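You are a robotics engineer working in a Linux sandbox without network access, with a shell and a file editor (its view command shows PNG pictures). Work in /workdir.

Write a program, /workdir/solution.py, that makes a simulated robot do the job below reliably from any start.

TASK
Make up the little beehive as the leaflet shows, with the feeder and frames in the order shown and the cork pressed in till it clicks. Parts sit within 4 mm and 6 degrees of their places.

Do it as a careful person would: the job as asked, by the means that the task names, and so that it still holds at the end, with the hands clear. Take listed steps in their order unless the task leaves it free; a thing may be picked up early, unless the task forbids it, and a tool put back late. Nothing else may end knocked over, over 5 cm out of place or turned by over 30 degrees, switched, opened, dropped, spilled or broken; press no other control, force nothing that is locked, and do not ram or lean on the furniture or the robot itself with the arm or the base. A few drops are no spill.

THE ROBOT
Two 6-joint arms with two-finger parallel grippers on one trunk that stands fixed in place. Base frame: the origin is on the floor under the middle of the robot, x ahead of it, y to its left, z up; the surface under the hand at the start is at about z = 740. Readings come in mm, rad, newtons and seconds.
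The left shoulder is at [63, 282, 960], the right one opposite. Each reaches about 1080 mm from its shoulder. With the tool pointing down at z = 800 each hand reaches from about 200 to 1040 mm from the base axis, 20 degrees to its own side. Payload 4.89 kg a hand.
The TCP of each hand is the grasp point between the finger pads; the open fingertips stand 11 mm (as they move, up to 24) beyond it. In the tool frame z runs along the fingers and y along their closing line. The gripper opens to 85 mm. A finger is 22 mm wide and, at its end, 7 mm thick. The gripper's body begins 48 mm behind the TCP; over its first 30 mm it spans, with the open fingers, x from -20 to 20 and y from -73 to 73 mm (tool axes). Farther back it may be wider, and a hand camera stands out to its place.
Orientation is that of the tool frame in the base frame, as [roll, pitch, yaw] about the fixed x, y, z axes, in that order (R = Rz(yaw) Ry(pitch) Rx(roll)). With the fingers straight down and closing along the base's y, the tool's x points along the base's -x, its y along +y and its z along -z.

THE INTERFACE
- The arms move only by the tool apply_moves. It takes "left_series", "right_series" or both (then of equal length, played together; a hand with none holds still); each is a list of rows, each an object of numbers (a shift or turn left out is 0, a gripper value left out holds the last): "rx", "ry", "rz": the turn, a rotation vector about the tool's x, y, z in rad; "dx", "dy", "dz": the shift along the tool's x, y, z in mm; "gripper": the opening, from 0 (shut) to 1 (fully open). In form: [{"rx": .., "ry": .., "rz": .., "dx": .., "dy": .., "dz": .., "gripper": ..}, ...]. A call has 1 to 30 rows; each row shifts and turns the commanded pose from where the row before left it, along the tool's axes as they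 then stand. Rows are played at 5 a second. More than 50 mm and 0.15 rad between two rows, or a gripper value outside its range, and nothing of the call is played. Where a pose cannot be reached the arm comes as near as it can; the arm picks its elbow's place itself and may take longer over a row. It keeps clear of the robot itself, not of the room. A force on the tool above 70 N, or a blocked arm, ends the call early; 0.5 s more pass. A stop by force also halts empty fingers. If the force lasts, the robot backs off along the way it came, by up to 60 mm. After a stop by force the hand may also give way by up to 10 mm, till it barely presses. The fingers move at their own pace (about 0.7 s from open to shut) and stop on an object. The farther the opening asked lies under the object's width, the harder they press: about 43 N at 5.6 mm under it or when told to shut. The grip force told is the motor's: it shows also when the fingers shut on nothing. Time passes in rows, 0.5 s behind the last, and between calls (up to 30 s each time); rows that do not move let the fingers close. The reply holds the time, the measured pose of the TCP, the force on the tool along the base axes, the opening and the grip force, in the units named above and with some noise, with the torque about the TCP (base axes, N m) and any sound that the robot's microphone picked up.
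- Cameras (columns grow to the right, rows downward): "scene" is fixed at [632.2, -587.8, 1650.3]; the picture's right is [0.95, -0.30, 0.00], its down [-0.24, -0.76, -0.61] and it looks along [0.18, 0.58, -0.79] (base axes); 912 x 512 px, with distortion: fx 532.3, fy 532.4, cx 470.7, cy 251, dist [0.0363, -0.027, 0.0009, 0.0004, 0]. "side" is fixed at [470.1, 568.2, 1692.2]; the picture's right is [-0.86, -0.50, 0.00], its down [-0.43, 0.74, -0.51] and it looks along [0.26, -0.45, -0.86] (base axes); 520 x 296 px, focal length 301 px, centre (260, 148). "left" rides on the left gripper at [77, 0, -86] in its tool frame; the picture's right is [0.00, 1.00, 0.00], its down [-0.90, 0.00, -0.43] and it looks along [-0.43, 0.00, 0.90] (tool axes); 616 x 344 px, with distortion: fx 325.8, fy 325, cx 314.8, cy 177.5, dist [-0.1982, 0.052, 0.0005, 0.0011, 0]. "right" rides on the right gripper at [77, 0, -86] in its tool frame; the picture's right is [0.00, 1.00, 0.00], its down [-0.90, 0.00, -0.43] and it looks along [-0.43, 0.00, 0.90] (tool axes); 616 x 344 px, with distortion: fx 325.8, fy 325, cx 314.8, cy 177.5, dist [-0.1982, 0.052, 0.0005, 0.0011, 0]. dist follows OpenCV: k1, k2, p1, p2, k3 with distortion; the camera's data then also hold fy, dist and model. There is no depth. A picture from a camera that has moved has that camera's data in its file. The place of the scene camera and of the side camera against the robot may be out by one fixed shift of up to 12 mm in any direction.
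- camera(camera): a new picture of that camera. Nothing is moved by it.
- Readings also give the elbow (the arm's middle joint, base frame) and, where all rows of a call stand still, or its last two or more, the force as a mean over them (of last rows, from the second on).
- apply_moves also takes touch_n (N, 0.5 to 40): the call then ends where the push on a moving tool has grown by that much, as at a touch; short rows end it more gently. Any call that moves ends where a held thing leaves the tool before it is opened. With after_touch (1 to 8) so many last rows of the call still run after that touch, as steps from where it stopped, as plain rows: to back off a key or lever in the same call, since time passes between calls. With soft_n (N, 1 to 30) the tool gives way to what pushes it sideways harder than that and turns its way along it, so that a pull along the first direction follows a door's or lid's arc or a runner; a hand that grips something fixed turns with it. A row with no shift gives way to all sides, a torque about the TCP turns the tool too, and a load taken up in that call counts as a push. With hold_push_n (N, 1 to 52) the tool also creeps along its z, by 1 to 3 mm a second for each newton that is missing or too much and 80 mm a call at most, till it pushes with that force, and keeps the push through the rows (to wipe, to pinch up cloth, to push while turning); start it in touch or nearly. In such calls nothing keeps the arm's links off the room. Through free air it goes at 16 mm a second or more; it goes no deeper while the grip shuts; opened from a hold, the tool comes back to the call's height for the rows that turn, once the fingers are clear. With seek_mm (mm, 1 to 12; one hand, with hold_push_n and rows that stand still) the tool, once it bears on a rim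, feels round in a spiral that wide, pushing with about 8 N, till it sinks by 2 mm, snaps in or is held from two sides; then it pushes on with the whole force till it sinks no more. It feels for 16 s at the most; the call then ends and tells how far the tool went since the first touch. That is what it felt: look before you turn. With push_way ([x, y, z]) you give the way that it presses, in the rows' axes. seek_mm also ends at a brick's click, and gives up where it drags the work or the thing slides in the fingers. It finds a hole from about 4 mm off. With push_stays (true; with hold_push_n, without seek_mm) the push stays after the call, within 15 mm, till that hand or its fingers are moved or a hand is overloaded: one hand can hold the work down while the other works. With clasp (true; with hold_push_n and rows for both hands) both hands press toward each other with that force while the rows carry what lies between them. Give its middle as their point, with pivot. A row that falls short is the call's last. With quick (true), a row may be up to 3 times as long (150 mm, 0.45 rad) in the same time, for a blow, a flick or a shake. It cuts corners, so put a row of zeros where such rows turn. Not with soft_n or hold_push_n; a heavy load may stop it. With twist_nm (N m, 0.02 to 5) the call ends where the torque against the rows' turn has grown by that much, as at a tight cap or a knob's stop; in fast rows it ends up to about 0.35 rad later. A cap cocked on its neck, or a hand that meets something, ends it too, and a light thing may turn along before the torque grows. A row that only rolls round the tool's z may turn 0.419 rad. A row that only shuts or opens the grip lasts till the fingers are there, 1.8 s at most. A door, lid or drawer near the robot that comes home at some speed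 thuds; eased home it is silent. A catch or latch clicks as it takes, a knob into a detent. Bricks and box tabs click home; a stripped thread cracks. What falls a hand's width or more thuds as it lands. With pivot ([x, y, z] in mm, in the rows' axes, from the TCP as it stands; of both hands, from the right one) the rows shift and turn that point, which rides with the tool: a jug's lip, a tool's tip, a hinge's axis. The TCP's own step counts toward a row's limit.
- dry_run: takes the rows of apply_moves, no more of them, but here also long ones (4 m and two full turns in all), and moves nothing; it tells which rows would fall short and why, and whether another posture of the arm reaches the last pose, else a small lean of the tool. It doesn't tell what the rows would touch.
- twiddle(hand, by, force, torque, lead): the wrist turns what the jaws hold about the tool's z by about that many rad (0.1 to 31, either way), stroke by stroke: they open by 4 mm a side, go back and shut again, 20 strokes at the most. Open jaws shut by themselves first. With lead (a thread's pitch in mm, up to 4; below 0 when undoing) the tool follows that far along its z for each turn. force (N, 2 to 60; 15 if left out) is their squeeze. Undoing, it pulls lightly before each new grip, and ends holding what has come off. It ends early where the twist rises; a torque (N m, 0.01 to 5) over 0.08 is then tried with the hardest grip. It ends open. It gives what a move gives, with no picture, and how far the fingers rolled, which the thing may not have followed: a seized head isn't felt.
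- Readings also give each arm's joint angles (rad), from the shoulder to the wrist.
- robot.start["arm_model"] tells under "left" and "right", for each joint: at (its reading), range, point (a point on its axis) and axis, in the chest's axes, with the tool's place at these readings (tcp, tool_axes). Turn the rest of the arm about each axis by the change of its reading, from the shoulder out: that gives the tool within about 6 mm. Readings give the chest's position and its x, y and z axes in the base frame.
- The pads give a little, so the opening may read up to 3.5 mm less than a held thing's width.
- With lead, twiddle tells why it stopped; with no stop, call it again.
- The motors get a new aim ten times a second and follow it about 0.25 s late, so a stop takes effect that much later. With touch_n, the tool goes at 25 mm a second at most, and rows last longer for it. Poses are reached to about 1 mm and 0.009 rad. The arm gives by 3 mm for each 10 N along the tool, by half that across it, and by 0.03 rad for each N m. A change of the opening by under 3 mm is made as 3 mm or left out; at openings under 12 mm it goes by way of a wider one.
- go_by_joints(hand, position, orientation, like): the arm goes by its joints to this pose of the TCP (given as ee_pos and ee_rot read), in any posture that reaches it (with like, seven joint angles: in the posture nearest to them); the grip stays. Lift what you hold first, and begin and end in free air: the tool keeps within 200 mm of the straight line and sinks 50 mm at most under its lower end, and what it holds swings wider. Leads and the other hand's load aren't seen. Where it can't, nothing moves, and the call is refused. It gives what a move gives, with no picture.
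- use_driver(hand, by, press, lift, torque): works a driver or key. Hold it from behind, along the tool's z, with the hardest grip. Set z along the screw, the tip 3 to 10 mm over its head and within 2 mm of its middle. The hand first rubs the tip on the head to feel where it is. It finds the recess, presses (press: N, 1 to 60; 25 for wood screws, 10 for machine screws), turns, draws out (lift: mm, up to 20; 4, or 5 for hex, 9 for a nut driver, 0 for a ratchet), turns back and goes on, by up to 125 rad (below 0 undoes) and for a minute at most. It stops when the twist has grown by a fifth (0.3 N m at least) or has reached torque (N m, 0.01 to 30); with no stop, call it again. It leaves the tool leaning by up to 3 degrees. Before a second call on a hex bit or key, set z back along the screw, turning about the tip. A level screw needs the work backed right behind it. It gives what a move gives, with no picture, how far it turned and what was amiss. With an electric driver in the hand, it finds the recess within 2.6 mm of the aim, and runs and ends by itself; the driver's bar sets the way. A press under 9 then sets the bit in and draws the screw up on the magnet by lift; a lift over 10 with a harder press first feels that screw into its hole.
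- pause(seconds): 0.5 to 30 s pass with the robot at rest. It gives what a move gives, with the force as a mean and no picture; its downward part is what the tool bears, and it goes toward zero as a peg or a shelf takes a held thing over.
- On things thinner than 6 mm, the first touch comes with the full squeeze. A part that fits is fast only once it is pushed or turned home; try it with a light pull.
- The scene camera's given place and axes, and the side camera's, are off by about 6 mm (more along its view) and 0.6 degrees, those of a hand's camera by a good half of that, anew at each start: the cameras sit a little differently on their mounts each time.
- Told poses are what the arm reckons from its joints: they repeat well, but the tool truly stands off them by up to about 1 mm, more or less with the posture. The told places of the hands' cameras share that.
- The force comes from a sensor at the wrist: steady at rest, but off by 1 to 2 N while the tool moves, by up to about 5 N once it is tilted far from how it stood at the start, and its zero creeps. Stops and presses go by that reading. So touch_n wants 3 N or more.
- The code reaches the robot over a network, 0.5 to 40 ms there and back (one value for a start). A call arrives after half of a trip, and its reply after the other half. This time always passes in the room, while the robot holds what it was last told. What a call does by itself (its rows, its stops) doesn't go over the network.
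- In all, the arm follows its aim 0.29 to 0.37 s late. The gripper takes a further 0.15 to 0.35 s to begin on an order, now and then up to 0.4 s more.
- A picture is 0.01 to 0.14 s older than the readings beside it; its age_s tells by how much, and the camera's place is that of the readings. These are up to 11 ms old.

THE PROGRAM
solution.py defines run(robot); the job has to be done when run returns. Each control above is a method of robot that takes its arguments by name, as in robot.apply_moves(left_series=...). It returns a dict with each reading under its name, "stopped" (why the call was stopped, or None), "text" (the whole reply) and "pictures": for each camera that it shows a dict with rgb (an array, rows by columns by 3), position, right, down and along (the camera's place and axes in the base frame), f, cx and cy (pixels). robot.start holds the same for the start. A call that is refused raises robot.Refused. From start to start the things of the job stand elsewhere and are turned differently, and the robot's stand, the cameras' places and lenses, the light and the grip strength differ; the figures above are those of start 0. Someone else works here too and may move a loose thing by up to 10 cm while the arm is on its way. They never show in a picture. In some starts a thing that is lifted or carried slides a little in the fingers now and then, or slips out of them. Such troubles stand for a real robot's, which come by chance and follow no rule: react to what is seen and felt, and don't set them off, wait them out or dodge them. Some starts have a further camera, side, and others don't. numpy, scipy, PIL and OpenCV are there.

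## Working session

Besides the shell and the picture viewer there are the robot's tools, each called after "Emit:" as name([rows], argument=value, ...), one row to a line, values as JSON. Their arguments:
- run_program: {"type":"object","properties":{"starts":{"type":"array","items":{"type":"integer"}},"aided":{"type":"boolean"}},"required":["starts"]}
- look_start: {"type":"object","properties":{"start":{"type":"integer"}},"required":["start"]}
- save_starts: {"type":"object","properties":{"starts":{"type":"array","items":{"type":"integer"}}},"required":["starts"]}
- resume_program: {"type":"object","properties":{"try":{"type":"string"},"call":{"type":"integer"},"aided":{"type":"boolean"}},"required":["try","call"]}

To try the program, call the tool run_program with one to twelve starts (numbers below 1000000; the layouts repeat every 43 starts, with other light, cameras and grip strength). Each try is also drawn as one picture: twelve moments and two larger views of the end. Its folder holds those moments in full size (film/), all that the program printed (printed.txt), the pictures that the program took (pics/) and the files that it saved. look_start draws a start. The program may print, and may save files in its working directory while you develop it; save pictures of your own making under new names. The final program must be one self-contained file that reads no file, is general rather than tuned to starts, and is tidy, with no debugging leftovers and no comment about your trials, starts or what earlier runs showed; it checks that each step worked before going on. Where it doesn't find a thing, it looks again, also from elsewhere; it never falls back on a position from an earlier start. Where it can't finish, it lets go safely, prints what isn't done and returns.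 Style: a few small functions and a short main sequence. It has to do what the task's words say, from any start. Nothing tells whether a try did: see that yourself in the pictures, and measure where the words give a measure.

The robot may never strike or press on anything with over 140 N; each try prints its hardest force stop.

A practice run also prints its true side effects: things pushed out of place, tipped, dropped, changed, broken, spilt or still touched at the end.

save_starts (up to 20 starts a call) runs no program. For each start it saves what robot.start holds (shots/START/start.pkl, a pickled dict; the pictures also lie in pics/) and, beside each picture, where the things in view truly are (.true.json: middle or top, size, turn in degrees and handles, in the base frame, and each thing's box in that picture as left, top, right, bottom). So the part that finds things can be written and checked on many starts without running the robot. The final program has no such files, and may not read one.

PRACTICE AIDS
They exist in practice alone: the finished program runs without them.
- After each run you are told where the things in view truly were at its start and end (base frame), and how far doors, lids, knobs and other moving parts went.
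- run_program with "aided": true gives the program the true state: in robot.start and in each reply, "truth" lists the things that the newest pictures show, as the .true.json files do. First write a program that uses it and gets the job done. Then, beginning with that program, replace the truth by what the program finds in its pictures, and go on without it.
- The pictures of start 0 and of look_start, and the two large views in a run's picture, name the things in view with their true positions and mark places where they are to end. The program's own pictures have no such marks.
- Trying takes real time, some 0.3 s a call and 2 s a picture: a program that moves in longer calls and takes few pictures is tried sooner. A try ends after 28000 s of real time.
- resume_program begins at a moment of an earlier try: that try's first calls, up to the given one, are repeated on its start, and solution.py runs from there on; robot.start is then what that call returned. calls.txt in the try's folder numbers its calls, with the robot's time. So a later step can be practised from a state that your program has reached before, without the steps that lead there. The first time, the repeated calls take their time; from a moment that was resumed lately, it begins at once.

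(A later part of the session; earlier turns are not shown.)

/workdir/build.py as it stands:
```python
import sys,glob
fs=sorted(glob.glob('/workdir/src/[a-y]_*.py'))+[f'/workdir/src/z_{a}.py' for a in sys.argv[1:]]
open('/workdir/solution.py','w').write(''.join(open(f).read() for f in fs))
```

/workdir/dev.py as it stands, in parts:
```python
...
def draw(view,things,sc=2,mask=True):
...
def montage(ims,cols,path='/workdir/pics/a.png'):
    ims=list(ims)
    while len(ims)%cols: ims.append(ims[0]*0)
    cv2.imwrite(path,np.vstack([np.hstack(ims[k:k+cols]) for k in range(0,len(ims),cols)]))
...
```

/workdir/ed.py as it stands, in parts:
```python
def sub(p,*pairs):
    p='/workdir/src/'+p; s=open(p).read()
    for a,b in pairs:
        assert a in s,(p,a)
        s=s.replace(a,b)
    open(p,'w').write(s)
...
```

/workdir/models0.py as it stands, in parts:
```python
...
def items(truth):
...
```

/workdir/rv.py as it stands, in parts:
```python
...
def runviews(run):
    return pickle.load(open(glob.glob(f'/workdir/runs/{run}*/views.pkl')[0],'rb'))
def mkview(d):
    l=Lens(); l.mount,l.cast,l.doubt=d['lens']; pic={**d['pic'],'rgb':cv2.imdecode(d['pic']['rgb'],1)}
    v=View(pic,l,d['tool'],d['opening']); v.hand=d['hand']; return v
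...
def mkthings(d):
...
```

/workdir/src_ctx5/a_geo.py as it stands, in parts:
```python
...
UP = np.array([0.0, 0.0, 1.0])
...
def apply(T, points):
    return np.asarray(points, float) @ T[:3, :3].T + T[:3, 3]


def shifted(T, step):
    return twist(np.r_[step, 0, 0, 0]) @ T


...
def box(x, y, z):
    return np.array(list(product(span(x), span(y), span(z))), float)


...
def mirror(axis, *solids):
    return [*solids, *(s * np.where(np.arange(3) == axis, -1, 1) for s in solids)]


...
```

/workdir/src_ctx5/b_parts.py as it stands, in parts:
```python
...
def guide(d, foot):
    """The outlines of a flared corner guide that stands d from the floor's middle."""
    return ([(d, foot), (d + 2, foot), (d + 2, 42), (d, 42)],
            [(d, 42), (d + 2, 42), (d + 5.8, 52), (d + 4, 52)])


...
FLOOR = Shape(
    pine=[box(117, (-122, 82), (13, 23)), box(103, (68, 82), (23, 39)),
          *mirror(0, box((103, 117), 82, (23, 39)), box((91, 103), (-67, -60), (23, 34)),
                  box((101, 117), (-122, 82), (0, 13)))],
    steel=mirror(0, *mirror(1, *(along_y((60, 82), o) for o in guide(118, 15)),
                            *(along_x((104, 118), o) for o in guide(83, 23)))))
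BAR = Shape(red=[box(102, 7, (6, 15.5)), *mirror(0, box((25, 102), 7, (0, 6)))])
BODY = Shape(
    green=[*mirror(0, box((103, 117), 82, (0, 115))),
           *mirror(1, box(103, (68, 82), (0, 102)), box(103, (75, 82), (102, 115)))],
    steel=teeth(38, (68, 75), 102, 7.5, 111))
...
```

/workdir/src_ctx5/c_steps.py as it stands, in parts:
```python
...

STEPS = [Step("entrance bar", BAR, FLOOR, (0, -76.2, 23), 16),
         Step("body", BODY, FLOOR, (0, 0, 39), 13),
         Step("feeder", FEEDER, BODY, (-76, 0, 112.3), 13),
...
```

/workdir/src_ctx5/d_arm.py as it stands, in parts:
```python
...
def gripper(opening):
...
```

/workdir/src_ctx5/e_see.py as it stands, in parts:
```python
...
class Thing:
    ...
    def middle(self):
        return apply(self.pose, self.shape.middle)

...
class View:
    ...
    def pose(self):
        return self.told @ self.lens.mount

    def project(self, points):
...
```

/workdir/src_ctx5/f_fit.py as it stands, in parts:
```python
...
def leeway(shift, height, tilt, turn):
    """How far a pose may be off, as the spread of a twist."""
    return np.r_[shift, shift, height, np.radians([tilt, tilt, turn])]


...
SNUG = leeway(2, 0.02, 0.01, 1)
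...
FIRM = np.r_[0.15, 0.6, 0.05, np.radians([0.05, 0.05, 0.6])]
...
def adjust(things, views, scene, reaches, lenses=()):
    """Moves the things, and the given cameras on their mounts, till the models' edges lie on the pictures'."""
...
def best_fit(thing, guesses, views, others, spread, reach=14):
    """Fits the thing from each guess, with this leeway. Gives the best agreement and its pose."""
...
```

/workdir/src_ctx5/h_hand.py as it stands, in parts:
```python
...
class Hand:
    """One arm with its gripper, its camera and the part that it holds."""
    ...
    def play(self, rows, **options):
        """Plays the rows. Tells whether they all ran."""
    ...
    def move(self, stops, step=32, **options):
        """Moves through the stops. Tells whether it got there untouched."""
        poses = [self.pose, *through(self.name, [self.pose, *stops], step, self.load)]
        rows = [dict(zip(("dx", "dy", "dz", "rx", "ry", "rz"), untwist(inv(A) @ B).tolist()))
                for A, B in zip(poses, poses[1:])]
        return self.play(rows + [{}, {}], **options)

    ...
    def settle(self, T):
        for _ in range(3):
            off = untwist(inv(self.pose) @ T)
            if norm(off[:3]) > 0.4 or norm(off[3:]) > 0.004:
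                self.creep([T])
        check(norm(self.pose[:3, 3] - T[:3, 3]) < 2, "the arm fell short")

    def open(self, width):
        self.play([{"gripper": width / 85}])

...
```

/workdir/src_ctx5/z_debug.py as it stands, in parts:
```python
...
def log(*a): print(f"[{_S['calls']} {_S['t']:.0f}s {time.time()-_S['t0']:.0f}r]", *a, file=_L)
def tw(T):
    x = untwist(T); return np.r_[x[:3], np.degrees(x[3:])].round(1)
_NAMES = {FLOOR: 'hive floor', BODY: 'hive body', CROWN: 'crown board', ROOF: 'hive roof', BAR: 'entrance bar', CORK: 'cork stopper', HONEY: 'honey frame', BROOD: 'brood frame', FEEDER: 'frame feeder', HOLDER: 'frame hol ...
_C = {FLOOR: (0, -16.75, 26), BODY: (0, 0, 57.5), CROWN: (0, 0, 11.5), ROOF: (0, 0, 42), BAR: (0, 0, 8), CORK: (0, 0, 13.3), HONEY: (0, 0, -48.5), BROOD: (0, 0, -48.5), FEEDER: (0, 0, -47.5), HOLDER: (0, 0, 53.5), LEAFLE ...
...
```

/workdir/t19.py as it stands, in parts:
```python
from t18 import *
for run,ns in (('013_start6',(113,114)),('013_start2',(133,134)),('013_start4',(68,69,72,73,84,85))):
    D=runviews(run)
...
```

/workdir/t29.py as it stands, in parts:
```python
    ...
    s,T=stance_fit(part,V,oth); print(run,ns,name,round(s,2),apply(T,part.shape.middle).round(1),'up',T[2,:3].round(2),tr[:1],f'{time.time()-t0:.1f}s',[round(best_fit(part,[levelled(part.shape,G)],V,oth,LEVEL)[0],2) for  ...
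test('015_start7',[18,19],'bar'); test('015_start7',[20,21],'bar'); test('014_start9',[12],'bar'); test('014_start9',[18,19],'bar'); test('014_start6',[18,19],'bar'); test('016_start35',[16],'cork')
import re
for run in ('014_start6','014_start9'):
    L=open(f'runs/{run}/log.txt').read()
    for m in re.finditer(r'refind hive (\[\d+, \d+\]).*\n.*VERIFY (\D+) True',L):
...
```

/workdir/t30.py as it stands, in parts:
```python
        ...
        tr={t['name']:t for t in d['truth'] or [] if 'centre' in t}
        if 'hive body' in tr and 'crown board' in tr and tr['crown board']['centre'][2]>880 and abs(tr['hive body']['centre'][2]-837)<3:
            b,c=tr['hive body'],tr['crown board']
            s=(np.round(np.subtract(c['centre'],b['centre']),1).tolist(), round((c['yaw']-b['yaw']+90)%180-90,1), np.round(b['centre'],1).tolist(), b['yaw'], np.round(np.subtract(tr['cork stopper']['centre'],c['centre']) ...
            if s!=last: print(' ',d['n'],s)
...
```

View /workdir/pics/a.png

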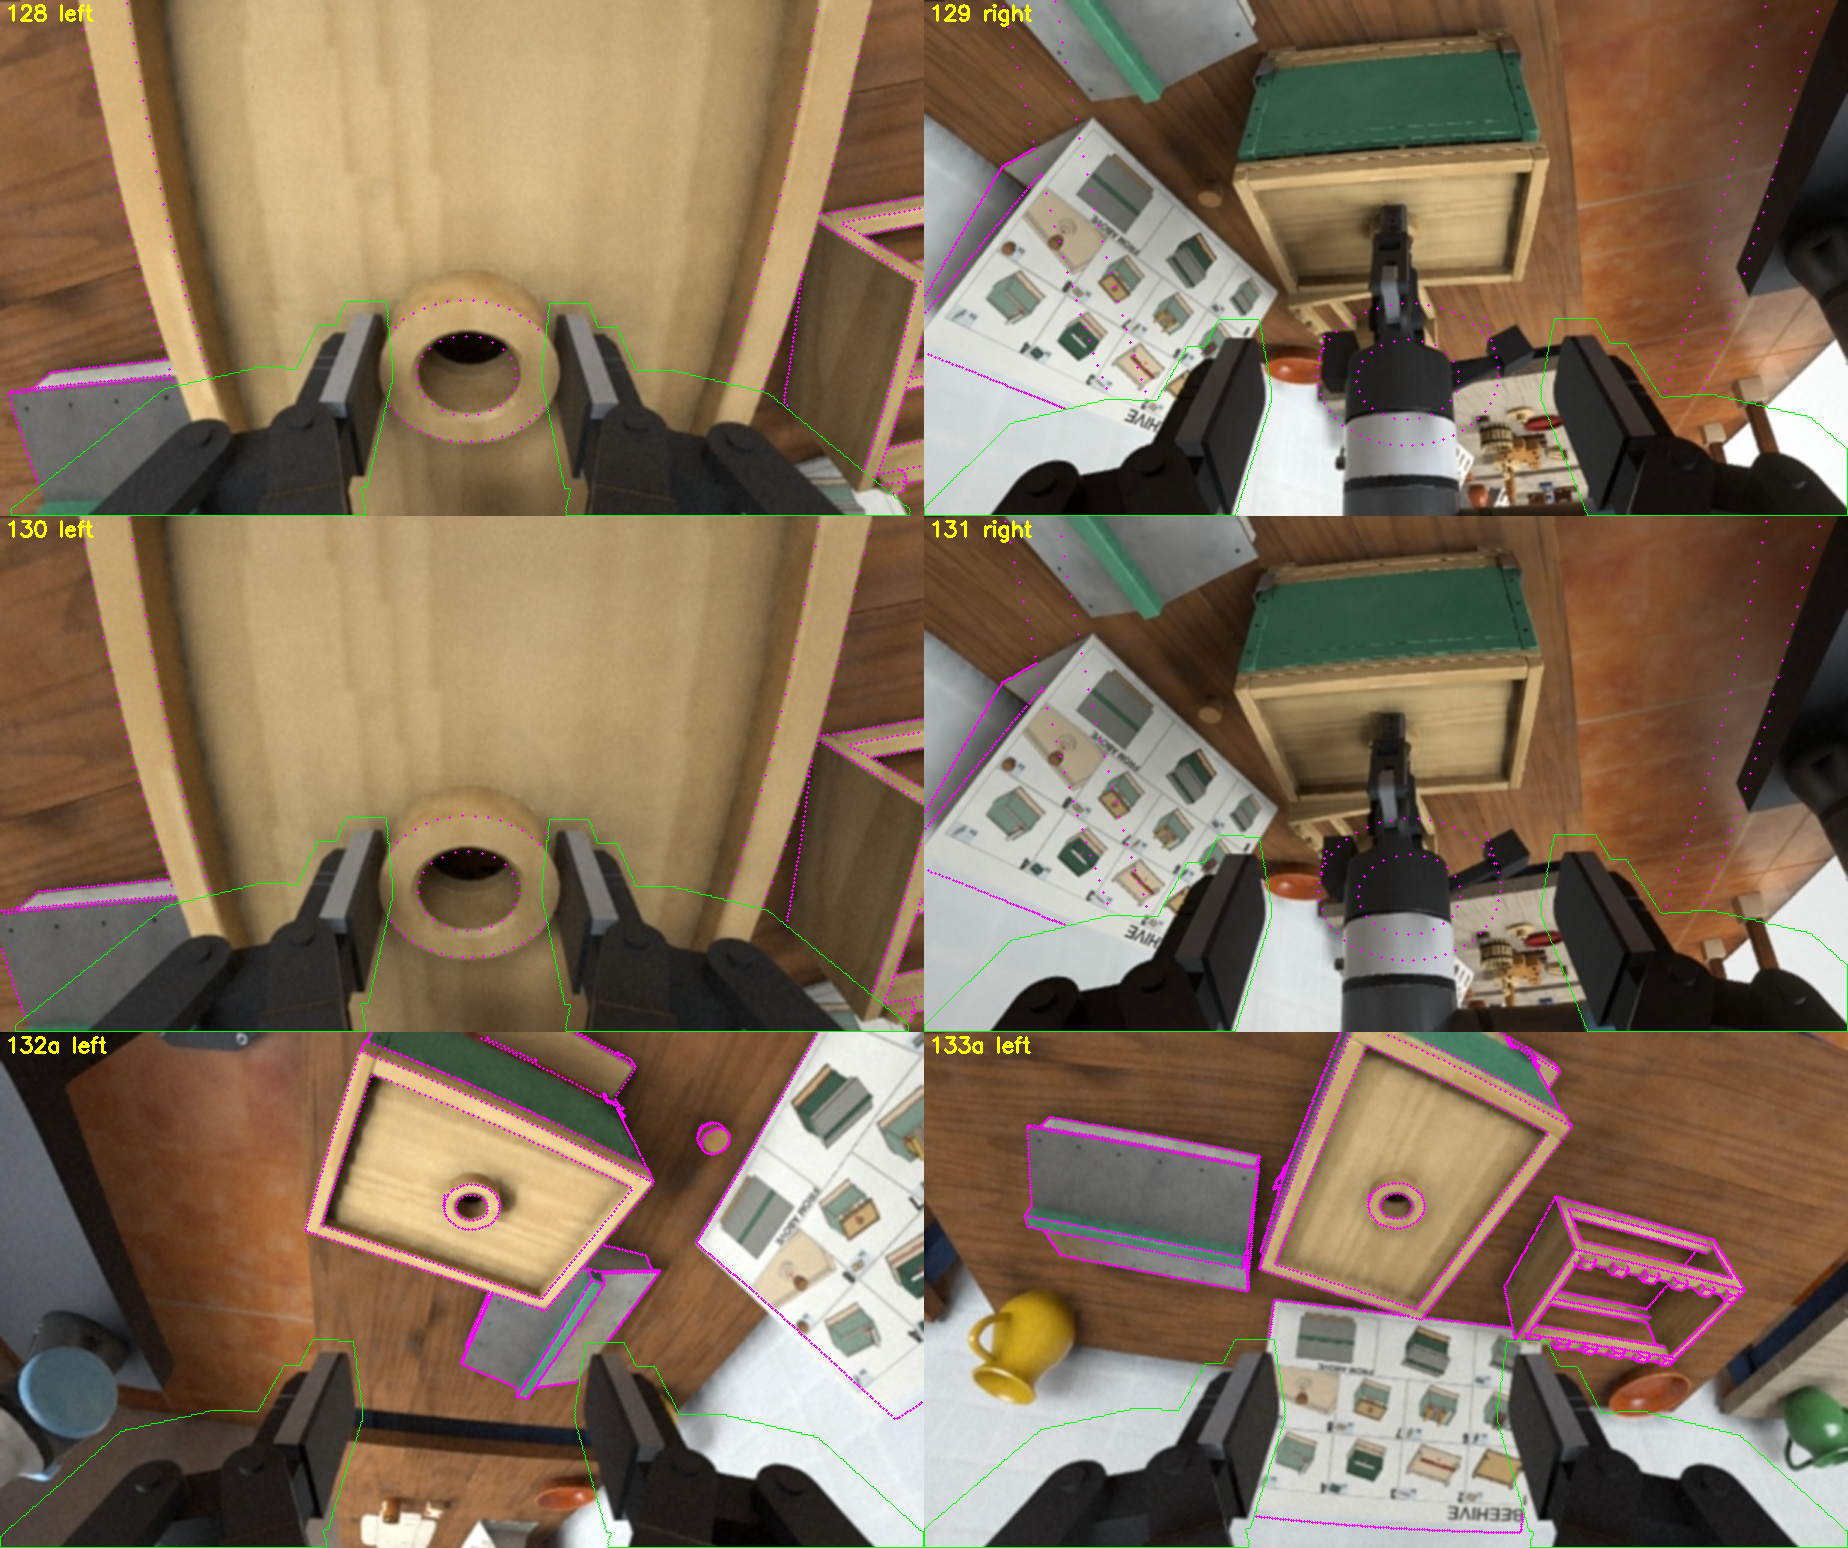

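```bash
cd /workdir && cat > t31.py <<'E'
from rv import *
import re
TN={'crown board':'crown board','roof':'hive roof','body':'hive body'}
def loosen(v,lee):
    v=copy(v); v.told,v.lens=v.pose,copy(v.lens); v.lens.mount=np.eye(4); v.lens.leeway=lee; return v
def mask(v,tool,op):
    m=np.zeros(v.free.shape,np.uint8)
    for s in gripper(round(op)).solids['black']: cv2.fillConvexPoly(m,cv2.convexHull(v.project(apply(tool,s)).astype(np.int32)),1)
    v.free=v.free*(1-cv2.dilate(m,np.ones((5,5)))); return v
res={}
for run in ('013_start2','013_start6','014_start6','014_start9','017_start43','017_start70','017_start81','017_start91'):
    D=runviews(run); L=open(f'runs/{run}/log.txt').read()
    for m in re.finditer(r'refind hive \[(\d+), (\d+)\].*\n(.*)',L):
        a,b=int(m[1]),int(m[2]); 
        if b+1>=len(D): e=D[b]
        else: e=D[b+1]
        d=D[a]; th=mkthings(d); hive=th[0]
        ver='VERIFY' in m[3]
        if ver:
            name=[n for n in TN if 'VERIFY '+n in m[3]]
            if not name: continue
            part=[t for t in th if t.name==name[0]][0]
        else:
            part=[t for t in th if t.hold is not None]
            if not part or part[0].name not in TN: continue
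            part=part[0]
        if part.name=='body': continue
        tr={t['name']:t for t in (D[a]['truth'] or [])+(D[b]['truth'] or []) if 'centre' in t}
        if TN[part.name] not in tr or 'hive body' not in tr: continue
        true=np.subtract(tr[TN[part.name]]['centre'],tr['hive body']['centre'])[:2]
        if norm(true)>8 or norm(hive.middle[:2]-tr['hive floor']['centre'][:2])>22: continue
        V=[mkview(D[a]),mkview(D[b])]
        if not ver: mask(V[1],D[a]['tool'],D[a]['opening'])
        def off(h,p): return (apply(p.pose,p.shape.middle)-apply(h.pose@h.seats[BODY],BODY.middle))[:2]-true
        oth=[t for t in th if t not in (hive,part)]
        h,p=copy(hive),copy(part)
        p.pose=best_fit(p,[p.pose],V,oth+[h] if ver else [],SNUG if ver else FIRM,12)[1]
        if p.pose is None: continue
        h.pose=best_fit(h,[h.pose],V,oth+[p],SNUG)[1]
        if h.pose is None: continue
        out=[off(hive,part),off(h,p)]
        for lee in (leeway(1,1,.1,.1),leeway(2,3,.25,.25)):
            h2,p2=copy(h),copy(p); h2.leeway=SNUG; p2.leeway=SNUG if ver else FIRM
            W=[loosen(v,lee) if ver or k else v for k,v in enumerate(V)]
            adjust([h2,p2],W,oth+[h2,p2],(4,3,2),[w.lens for w in W if ver or w is W[1]])
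            out.append(off(h2,p2))
        res.setdefault((part.name,ver),[]).append(out)
        print(run,a,part.name,'V' if ver else 'w',true,*[o.round(1) for o in out],flush=True)
for k,v in res.items(): print(k,len(v),np.sqrt((np.array(v)**2).sum(2).mean(0)).round(2),norm(np.array(v),axis=2).max(0).round(1))
E
time python t31.py
```

```text
013_start2 125 crown board w [ 1. -1.] [-0.2  0.2] [0.2 0.2] [0.3 0.5] [0.2 0.6]
013_start2 127 crown board w [-1.  0.] [ 0.9 -0.1] [1.1 0.3] [1.1 0.4] [1.  0.5]
013_start2 129 crown board w [0. 0.] [0.2 0.5] [0.6 0.2] [0.5 0.5] [0.5 0.6]
013_start6 105 crown board w [ 1. -1.] [-0.1  1.4] [-0.7  0.9] [-0.3  0.8] [-0.2  0.9]
013_start6 107 crown board w [ 0. -1.] [0.7 0.3] [-0.1  0.8] [-0.4  0.5] [-0.5  0.5]
013_start6 109 crown board w [ 0. -1.] [-0.2  1. ] [0.1 0.7] [0.  0.6] [0. 1.]
014_start6 76 crown board w [ 0. -3.] [1.1 2. ] [0.  1.1] [0.3 0.9] [0.3 0.9]
014_start6 78 crown board w [ 0. -1.] [-0.4  1.2] [-0.5  1.5] [-0.5  1.3] [-0.7  1.4]
014_start6 80 crown board w [ 1. -1.] [-1.1  0.8] [-1.1  0.7] [-1.   0.4] [-1.1  0.9]
014_start6 95 roof w [ 1. -1.] [-1.1  0.7] [-0.2  1.3] [-0.   1.1] [-0.1  1.1]
014_start6 97 roof w [ 0. -1.] [0.2 0.8] [0.3 1.2] [0.4 1. ] [0.3 1.2]
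014_start6 99 roof w [ 1. -2.] [-0.2  1.7] [0.1 0.9] [0.2 0.6] [0.2 0.4]
014_start9 78 crown board w [0. 0.] [0.  0.6] [-0.8  0.9] [-0.7  0.8] [-0.9  0.7]
014_start9 80 crown board w [ 1. -1.] [-1.4  0.5] [-0.7  1.1] [-0.5  1.1] [-0.6  1.2]
014_start9 82 crown board w [ 1. -2.] [-1.4  1.6] [-1.1  1.5] [-1.1  1.3] [-1.2  1.3]
014_start9 97 roof w [ 2. -1.] [-1.6  1.6] [-1.7  2.1] [-1.7  1.9] [-2.   1.9]
014_start9 99 roof w [ 1. -2.] [-1.   1.9] [-0.8  2. ] [-0.8  2. ] [-0.9  2.1]
014_start9 101 roof w [ 1. -2.] [-1.2  2.3] [-0.8  1.5] [-0.8  1.3] [-0.8  1.5]
017_start43 91 crown board w [ 0. -1.] [-0.   1.3] [0.2 1.5] [-0.   0.7] [0.  0.5]
017_start43 93 crown board w [ 0. -1.] [0.7 0.8] [0.4 1.5] [0.4 0.9] [0.4 0.9]
017_start43 95 crown board w [ 0. -2.] [0.  2.2] [-0.   2.1] [-0.3  1.6] [-0.2  1.5]
017_start43 102 crown board w [2. 2.] [-2.4 -2. ] [-1.1 -0.4] [-0.1  0.6] [-0.   0.9]
017_start43 104 crown board w [1. 0.] [-0.6 -0.2] [-1.1 -0.8] [-0.2 -0.4] [-0.2 -0.5]
017_start43 106 crown board w [1. 1.] [-1.  -0.5] [-1.  -0.4] [-0.1  0.3] [-0.   0.2]
017_start43 131 roof w [-1.  0.] [0.2 0.2] [-0.4  0.5] [-0.3  0.3] [-0.3  0.4]
017_start43 133 roof w [ 0. -1.] [0.5 0.9] [0.6 0.6] [0.4 0.3] [ 0.5 -0.1]
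017_start70 130 crown board w [-1.  1.] [ 0.9 -1.3] [ 1. -2.] [0.2 0.3] [0.1 0.4]
017_start70 132 crown board w [0. 0.] [ 0.1 -0.5] [0.4 0. ] [-0.4  0.9] [-0.7  1.1]
017_start70 134 crown board w [0. 0.] [-0.2  0.1] [0.2 0.1] [-0.2  0.7] [-0.3  0.7]
017_start70 188 roof w [1. 2.] [ 0.1 -1.4] [ 2.6 -1.7] [1.5 0.2] [1.8 0.2]
017_start70 190 roof w [-2.  2.] [ 1.9 -1.5] [ 2.4 -1. ] [ 1.5 -0.4] [ 1.7 -0.2]
017_start70 192 roof w [-2.  1.] [ 2.8 -1.1] [ 1.5 -0.4] [0.7 0.3] [0.8 0.7]
017_start81 126 crown board w [0. 1.] [ 2.1 -0.5] [ 0.8 -2.3] [ 0. -2.] [ 0.1 -1.7]
017_start81 128 crown board w [-1.  1.] [ 0.5 -1.5] [-1.1 -2. ] [-1.6 -1.7] [-1.6 -1.7]
017_start81 130 crown board w [0. 3.] [-0.1 -2.6] [-0.3 -2.5] [-1.1 -2.8] [-1.1 -2.9]
017_start81 145 roof w [3. 1.] [-2.  -0.4] [-1.2 -0.1] [-0.3  0.9] [-0.3  1. ]
017_start81 147 roof w [1. 0.] [-0.9 -0.5] [-0.9  0.1] [-0.4  0.9] [-0.4  1.1]
017_start81 149 roof w [ 1. -1.] [-1.6  1. ] [-1.4 -0.5] [-0.9  0. ] [-0.9  0. ]
017_start91 91 crown board w [0. 0.] [ 0.1 -0.4] [-0.4 -0.6] [-0.3 -0.5] [-0.5 -0.5]
017_start91 93 crown board w [0. 1.] [-0.  -0.2] [0.1 0.1] [0.3 0.3] [0.2 0.6]
017_start91 95 crown board w [0. 0.] [ 0.1 -0.4] [ 0.1 -0.3] [ 0.  -0.1] [-0.1  0.1]
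017_start91 134 roof w [-2. -1.] [2.6 1.9] [1.1 0.6] [ 1.  -0.2] [1.3 0.4]
017_start91 136 roof w [-1. -1.] [0.9 0. ] [0.8 0.9] [0.2 0.9] [0.2 2.1]
017_start91 138 roof w [-1. -1.] [0.7 1.5] [0.9 0.1] [0.7 0.1] [0.6 0.2]
('crown board', False) 27 [1.46 1.41 1.2  1.25] [3.1 2.5 3.  3.1]
('roof', False) 17 [1.93 1.66 1.25 1.46] [3.3 3.1 2.5 2.7]
real	1m22.077s
user	2m30.984s
sys	0m1.642s
```

```bash
cd /workdir && python - <<'E'
from ed import *
sub('b_parts.py',("""    pine=[box(117, (-122, 82), (13, 23)), box(103, (68, 82), (23, 39)),
          *mirror(0, box((103, 117), 82, (23, 39)), box((91, 103), (-67, -60), (23, 34)),""","""    pine=[box(117, (-122, 82), (13, 24)), box(103, (68, 82), (24, 40)),
          *mirror(0, box((103, 117), 82, (24, 40)), box((91, 103), (-67, -60), (24, 34)),"""),("guide(83, 23)","guide(83, 24)"))
sub('c_steps.py',("(0, -76.2, 23)","(0, -76.2, 24)"),("(0, 0, 39)","(0, 0, 40)"),("112.3","112"))
E
sed -i 's/for m,U in d\[.built.\]: h.add(Thing(m,SHN\[m\],U))/for m,U in d["built"]: h.add(Thing(m,SHN[m],shifted(U,UP*(d["built"][0][1][2,3]<23.5))))/' rv.py && grep -n "h.add" rv.py
sed -i 's/        print(run,a,part.name/        print(run,a,"toward cam %.1f"%(out[2]@unit((V[1].pose[:3,3]-hive.middle)[:2])),part.name/' t31.py; python t31.py | cut -c1-70 | awk 'NR%1==0'
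```

```text
17:                for m,U in d["built"]: h.add(Thing(m,SHN[m],shifted(U,UP*(d["built"][0][1][2,3]<23.5))))
013_start2 125 toward cam -0.2 crown board w [ 1. -1.] [-0.2  0.2] [ 0
013_start2 127 toward cam -0.5 crown board w [-1.  0.] [ 0.9 -0.1] [ 1
013_start2 129 toward cam -0.3 crown board w [0. 0.] [0.2 0.5] [ 0.7 -
013_start6 105 toward cam 0.2 crown board w [ 1. -1.] [-0.1  1.4] [-0.
013_start6 107 toward cam -0.0 crown board w [ 0. -1.] [0.7 0.3] [-0.1
013_start6 109 toward cam 0.4 crown board w [ 0. -1.] [-0.2  1. ] [0.1
014_start6 76 toward cam 0.2 crown board w [ 0. -3.] [1.1 2. ] [0.  0.
014_start6 78 toward cam 0.9 crown board w [ 0. -1.] [-0.4  1.2] [-0.4
014_start6 80 toward cam 0.8 crown board w [ 1. -1.] [-1.1  0.8] [-1. 
014_start6 95 toward cam 0.6 roof w [ 1. -1.] [-1.1  0.7] [-0.   0.9] 
014_start6 97 toward cam 0.2 roof w [ 0. -1.] [0.2 0.8] [0.4 0.7] [0.5
014_start6 99 toward cam 0.2 roof w [ 1. -2.] [-0.2  1.7] [0.2 0.6] [0
014_start9 78 toward cam 0.5 crown board w [0. 0.] [0.  0.6] [-0.6  0.
014_start9 80 toward cam 0.8 crown board w [ 1. -1.] [-1.4  0.5] [-0.6
014_start9 82 toward cam 1.2 crown board w [ 1. -2.] [-1.4  1.6] [-1. 
014_start9 97 toward cam 1.9 roof w [ 2. -1.] [-1.6  1.6] [-1.6  1.7] 
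014_start9 99 toward cam 1.6 roof w [ 1. -2.] [-1.   1.9] [-0.7  1.6] 
014_start9 101 toward cam 1.4 roof w [ 1. -2.] [-1.2  2.3] [-0.8  1.3]
017_start43 91 toward cam 0.5 crown board w [ 0. -1.] [-0.   1.3] [0.4
017_start43 93 toward cam 0.6 crown board w [ 0. -1.] [0.7 0.8] [0.5 1
017_start43 95 toward cam 1.6 crown board w [ 0. -2.] [0.  2.2] [0.1 2
017_start43 102 toward cam -0.8 crown board w [2. 2.] [-2.4 -2. ] [-1.
017_start43 104 toward cam 0.1 crown board w [1. 0.] [-0.6 -0.2] [-1.1
017_start43 106 toward cam 0.3 crown board w [1. 1.] [-1.  -0.5] [-1.1
017_start43 131 toward cam -0.1 roof w [-1.  0.] [0.2 0.2] [-0.2  0.1]
017_start43 133 toward cam -0.1 roof w [ 0. -1.] [0.5 0.9] [0.7 0.4] [
017_start70 130 toward cam 0.1 crown board w [-1.  1.] [ 0.9 -1.3] [ 1
017_start70 132 toward cam 0.5 crown board w [0. 0.] [ 0.1 -0.5] [ 0.5
017_start70 134 toward cam 0.2 crown board w [0. 0.] [-0.2  0.1] [ 0.4
017_start70 188 toward cam -1.0 roof w [1. 2.] [ 0.1 -1.4] [ 3.  -2.3]
017_start70 190 toward cam -1.5 roof w [-2.  2.] [ 1.9 -1.5] [ 2.7 -1.
017_start70 192 toward cam -0.1 roof w [-2.  1.] [ 2.8 -1.1] [ 1.7 -0.
017_start81 126 toward cam 1.5 crown board w [0. 1.] [ 2.1 -0.5] [ 1.2
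017_start81 128 toward cam 2.1 crown board w [-1.  1.] [ 0.5 -1.5] [-0
017_start81 130 toward cam 2.7 crown board w [0. 3.] [-0.1 -2.6] [-0.3
017_start81 145 toward cam 0.2 roof w [3. 1.] [-2.  -0.4] [-1.2 -0.7] 
017_start81 147 toward cam 0.3 roof w [1. 0.] [-0.9 -0.5] [-0.9 -0.5] 
017_start81 149 toward cam 0.3 roof w [ 1. -1.] [-1.6  1. ] [-1.4 -0.7
017_start91 91 toward cam -0.8 crown board w [0. 0.] [ 0.1 -0.4] [-0.1
017_start91 93 toward cam -0.2 crown board w [0. 1.] [-0.  -0.2] [ 0.2
017_start91 95 toward cam -0.4 crown board w [0. 0.] [ 0.1 -0.4] [ 0.2
017_start91 134 toward cam -0.6 roof w [-2. -1.] [2.6 1.9] [1.1 0.4] [
017_start91 136 toward cam 1.0 roof w [-1. -1.] [0.9 0. ] [0.8 0.7] [0
017_start91 138 toward cam -0.2 roof w [-1. -1.] [0.7 1.5] [ 0.9 -0. ]
('crown board', False) 27 [1.46 1.32 1.06 1.1 ] [3.1 2.6 2.7 2.9]
('roof', False) 17 [1.93 1.7  1.16 1.31] [3.3 3.8 2.2 2.3]
```

```bash
cd /workdir && cat > t32.py <<'E'
exec(open('t31.py').read().split('res={}')[0])
ims=[]
for run,a in (('017_start81',128),('017_start81',130),('014_start9',97),('017_start43',95)):
    D=runviews(run); b=a+1; th=mkthings(D[a]); hive=th[0]; p=[t for t in th if t.hold is not None][0]; oth=[t for t in th if t not in (hive,p)]
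    V=[mkview(D[a]),mask(mkview(D[b]),D[a]['tool'],D[a]['opening'])]
    p.pose=best_fit(p,[p.pose],V,[],FIRM,12)[1]; hive.pose=best_fit(hive,[hive.pose],V,oth+[p],SNUG)[1]
    hive.leeway=SNUG; p.leeway=FIRM; W=[V[0],loosen(V[1],leeway(1,1,.1,.1))]
    adjust([hive,p],W,th,(4,3,2),[W[1].lens]); print(tw(W[1].lens.mount))
    c=W[1].project(hive.middle[None])[0]; sc=4; im=draw(W[1],th,sc,False); raw=draw(W[1],[],sc,False)
    M=np.float32([[1,0,480-c[0]*sc],[0,1,290-c[1]*sc]]); ims.append(cv2.warpAffine(im,M,(960,640)))
montage(ims,2)
E
python t32.py
```

```text
[-0.5  -0.03 -0.01 -0.01 -0.02  0.  ]
[-0.5   0.17  0.35 -0.02 -0.03  0.01]
[-0.08 -0.09 -0.48 -0.02  0.02  0.05]
[ 0.23 -0.18 -0.53 -0.02  0.01 -0.02]
```

View /workdir/pics/a.png

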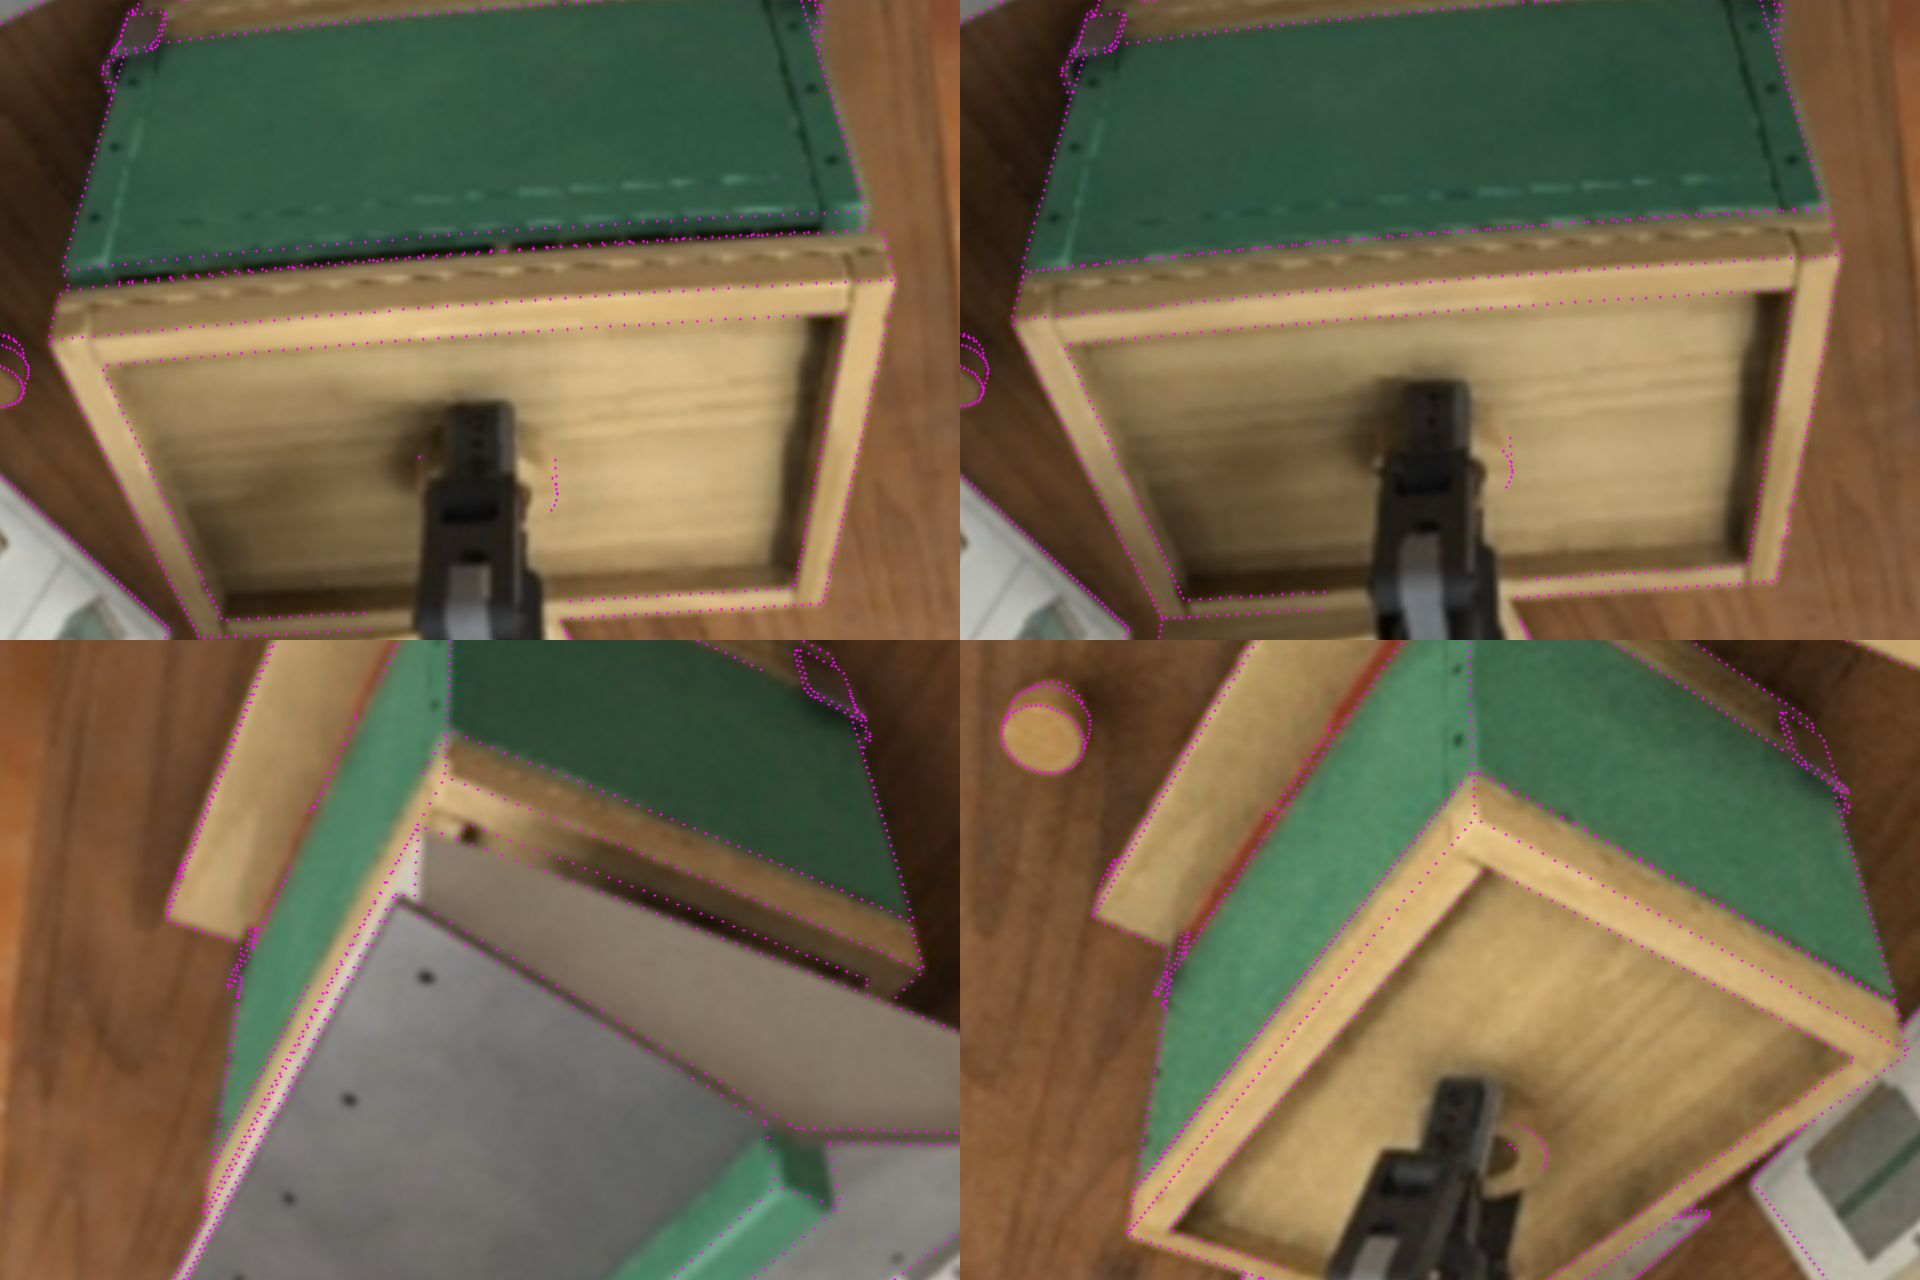

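```bash
cd /workdir && sed -n 338,348p runs/017_start91/calls.txt | cut -c1-200; cat > src/z_exp.py <<'E'


def _run(robot):
    hand = Hand(robot, "right"); T0 = hand.pose; seat = T0[2, 3] - 19
    ref = None
    def shot(tag):
        nonlocal ref
        hand.move([T0], 10); hand.settle(T0)
        r = robot.camera(camera="right"); g = cv2.cvtColor(r["pictures"]["right"]["rgb"], cv2.COLOR_RGB2GRAY).astype(np.float32)
        cv2.imwrite(f"s_{tag}.png", g)
        tr = {t["name"]: t["centre"] for t in r.get("truth") or [] if "centre" in t}
        log(tag, "hand", (hand.pose[:3, 3] - T0[:3, 3]).round(2), tr.get("crown board"), tr.get("cork stopper"))
    def state(tag): log("  ", tag, (hand.pose[:3, 3] - T0[:3, 3] + (0, 0, 19)).round(2), hand.reply["right_ft_force"], hand.reply["stopped"], hand.reply.get("heard"))
    shot("start")
    k = 0
    for mode in ("touch10", "soft", "seek", "touch18"):
        for off in ((1.2, 0), (-1.2, 0), (0, 1.5), (0, -1.5)):
            T = shifted(T0, (*off, -19)); k += 1
            hand.settle(shifted(T, 16 * UP))
            if mode.startswith("touch"):
                hand.move([shifted(T, 3.5 * UP)], 1.5, touch_n=int(mode[5:]))
            elif mode == "soft":
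                hand.move([shifted(T, 3.5 * UP)], 1, soft_n=2, touch_n=14)
            else:
                hand.move([shifted(T, 3.5 * UP)], 2, touch_n=4); state("touch")
                hand.play([{}] * 3, hold_push_n=9, seek_mm=3); log(hand.reply["text"][:400])
            state(f"{mode} {off}")
            hand.move([shifted(hand.pose, 14 * UP)], 4, touch_n=20); state("up")
            shot(f"{k:02d}")
E
python build.py debug exp
```

```text
338 782.5 s camera
339 787.6 s apply_moves
340 787.6 s camera
341 790.0 s apply_moves
342 790.0 s camera
343 791.9 s apply_moves
344 793.2 s apply_moves
345 794.5 s apply_moves
346 796.5 s apply_moves
347 796.5 s camera
348 799.1 s apply_moves
```

Emit:
resume_program(try="017_start91", call=342, aided=true)

```text
start 91: the program ran to its end; ended at 1041 s after 143 calls; force stops 0; side effects: wh cork is still touched; picture: runs/018_start91/film.png
truly, at the start (base frame, mm): hive floor middle [695.0, -19.0, 766.0], turned -93.0 degrees; entrance bar middle [865.0, -2.0, 748.0], turned -84.0 degrees; hive body middle [640.0, 347.0, 797.0], turned -71.0 degrees; frame feeder middle [928.0, -18.0, 751.0], turned 2.0 degrees; honey frame middle [864.0, 325.0, 800.0], turned -90.0 degrees; brood frame middle [864.0, 369.0, 800.0], turned -90.0 degrees; brood frame middle [864.0, 193.0, 800.0], turned -90.0 degrees; honey frame middle [864.0, 281.0, 800.0], turned -90.0 degrees; crown board middle [610.0, -365.0, 751.0], turned -93.0 degrees; hive roof middle [836.0, -356.0, 782.0], turned -90.0 degrees; cork stopper middle [900.0, -156.0, 753.0], turned -103.0 degrees
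truly, at the end (base frame, mm): hive floor middle [696.0, -19.0, 766.0], turned -93.0 degrees; entrance bar middle [637.0, -16.0, 772.0], turned -93.0 degrees; hive body middle [713.0, -21.0, 837.0], turned -94.0 degrees; frame feeder middle [709.0, -97.0, 844.0], turned -93.0 degrees; honey frame middle [711.0, -59.0, 843.0], turned -93.0 degrees; brood frame middle [716.0, 17.0, 843.0], turned -94.0 degrees; brood frame middle [713.0, -21.0, 843.0], turned -94.0 degrees; honey frame middle [718.0, 55.0, 843.0], turned -94.0 degrees; crown board middle [713.0, -22.0, 906.0], turned 84.0 degrees; hive roof middle [836.0, -356.0, 782.0], turned -90.0 degrees; cork stopper middle [713.0, -21.0, 937.0], turned -49.0 degrees; frame holder middle [864.0, 281.0, 793.0], turned -90.0 degrees; hive leaflet middle [1083.0, 34.0, 873.0], turned -89.0 degrees
[ WARN:0@946.456] global loadsave.cpp:1063 imwrite_ Unsupported depth image for selected encoder is fallbacked to CV_8U.
built 0 views 0 stucks 0 []
```

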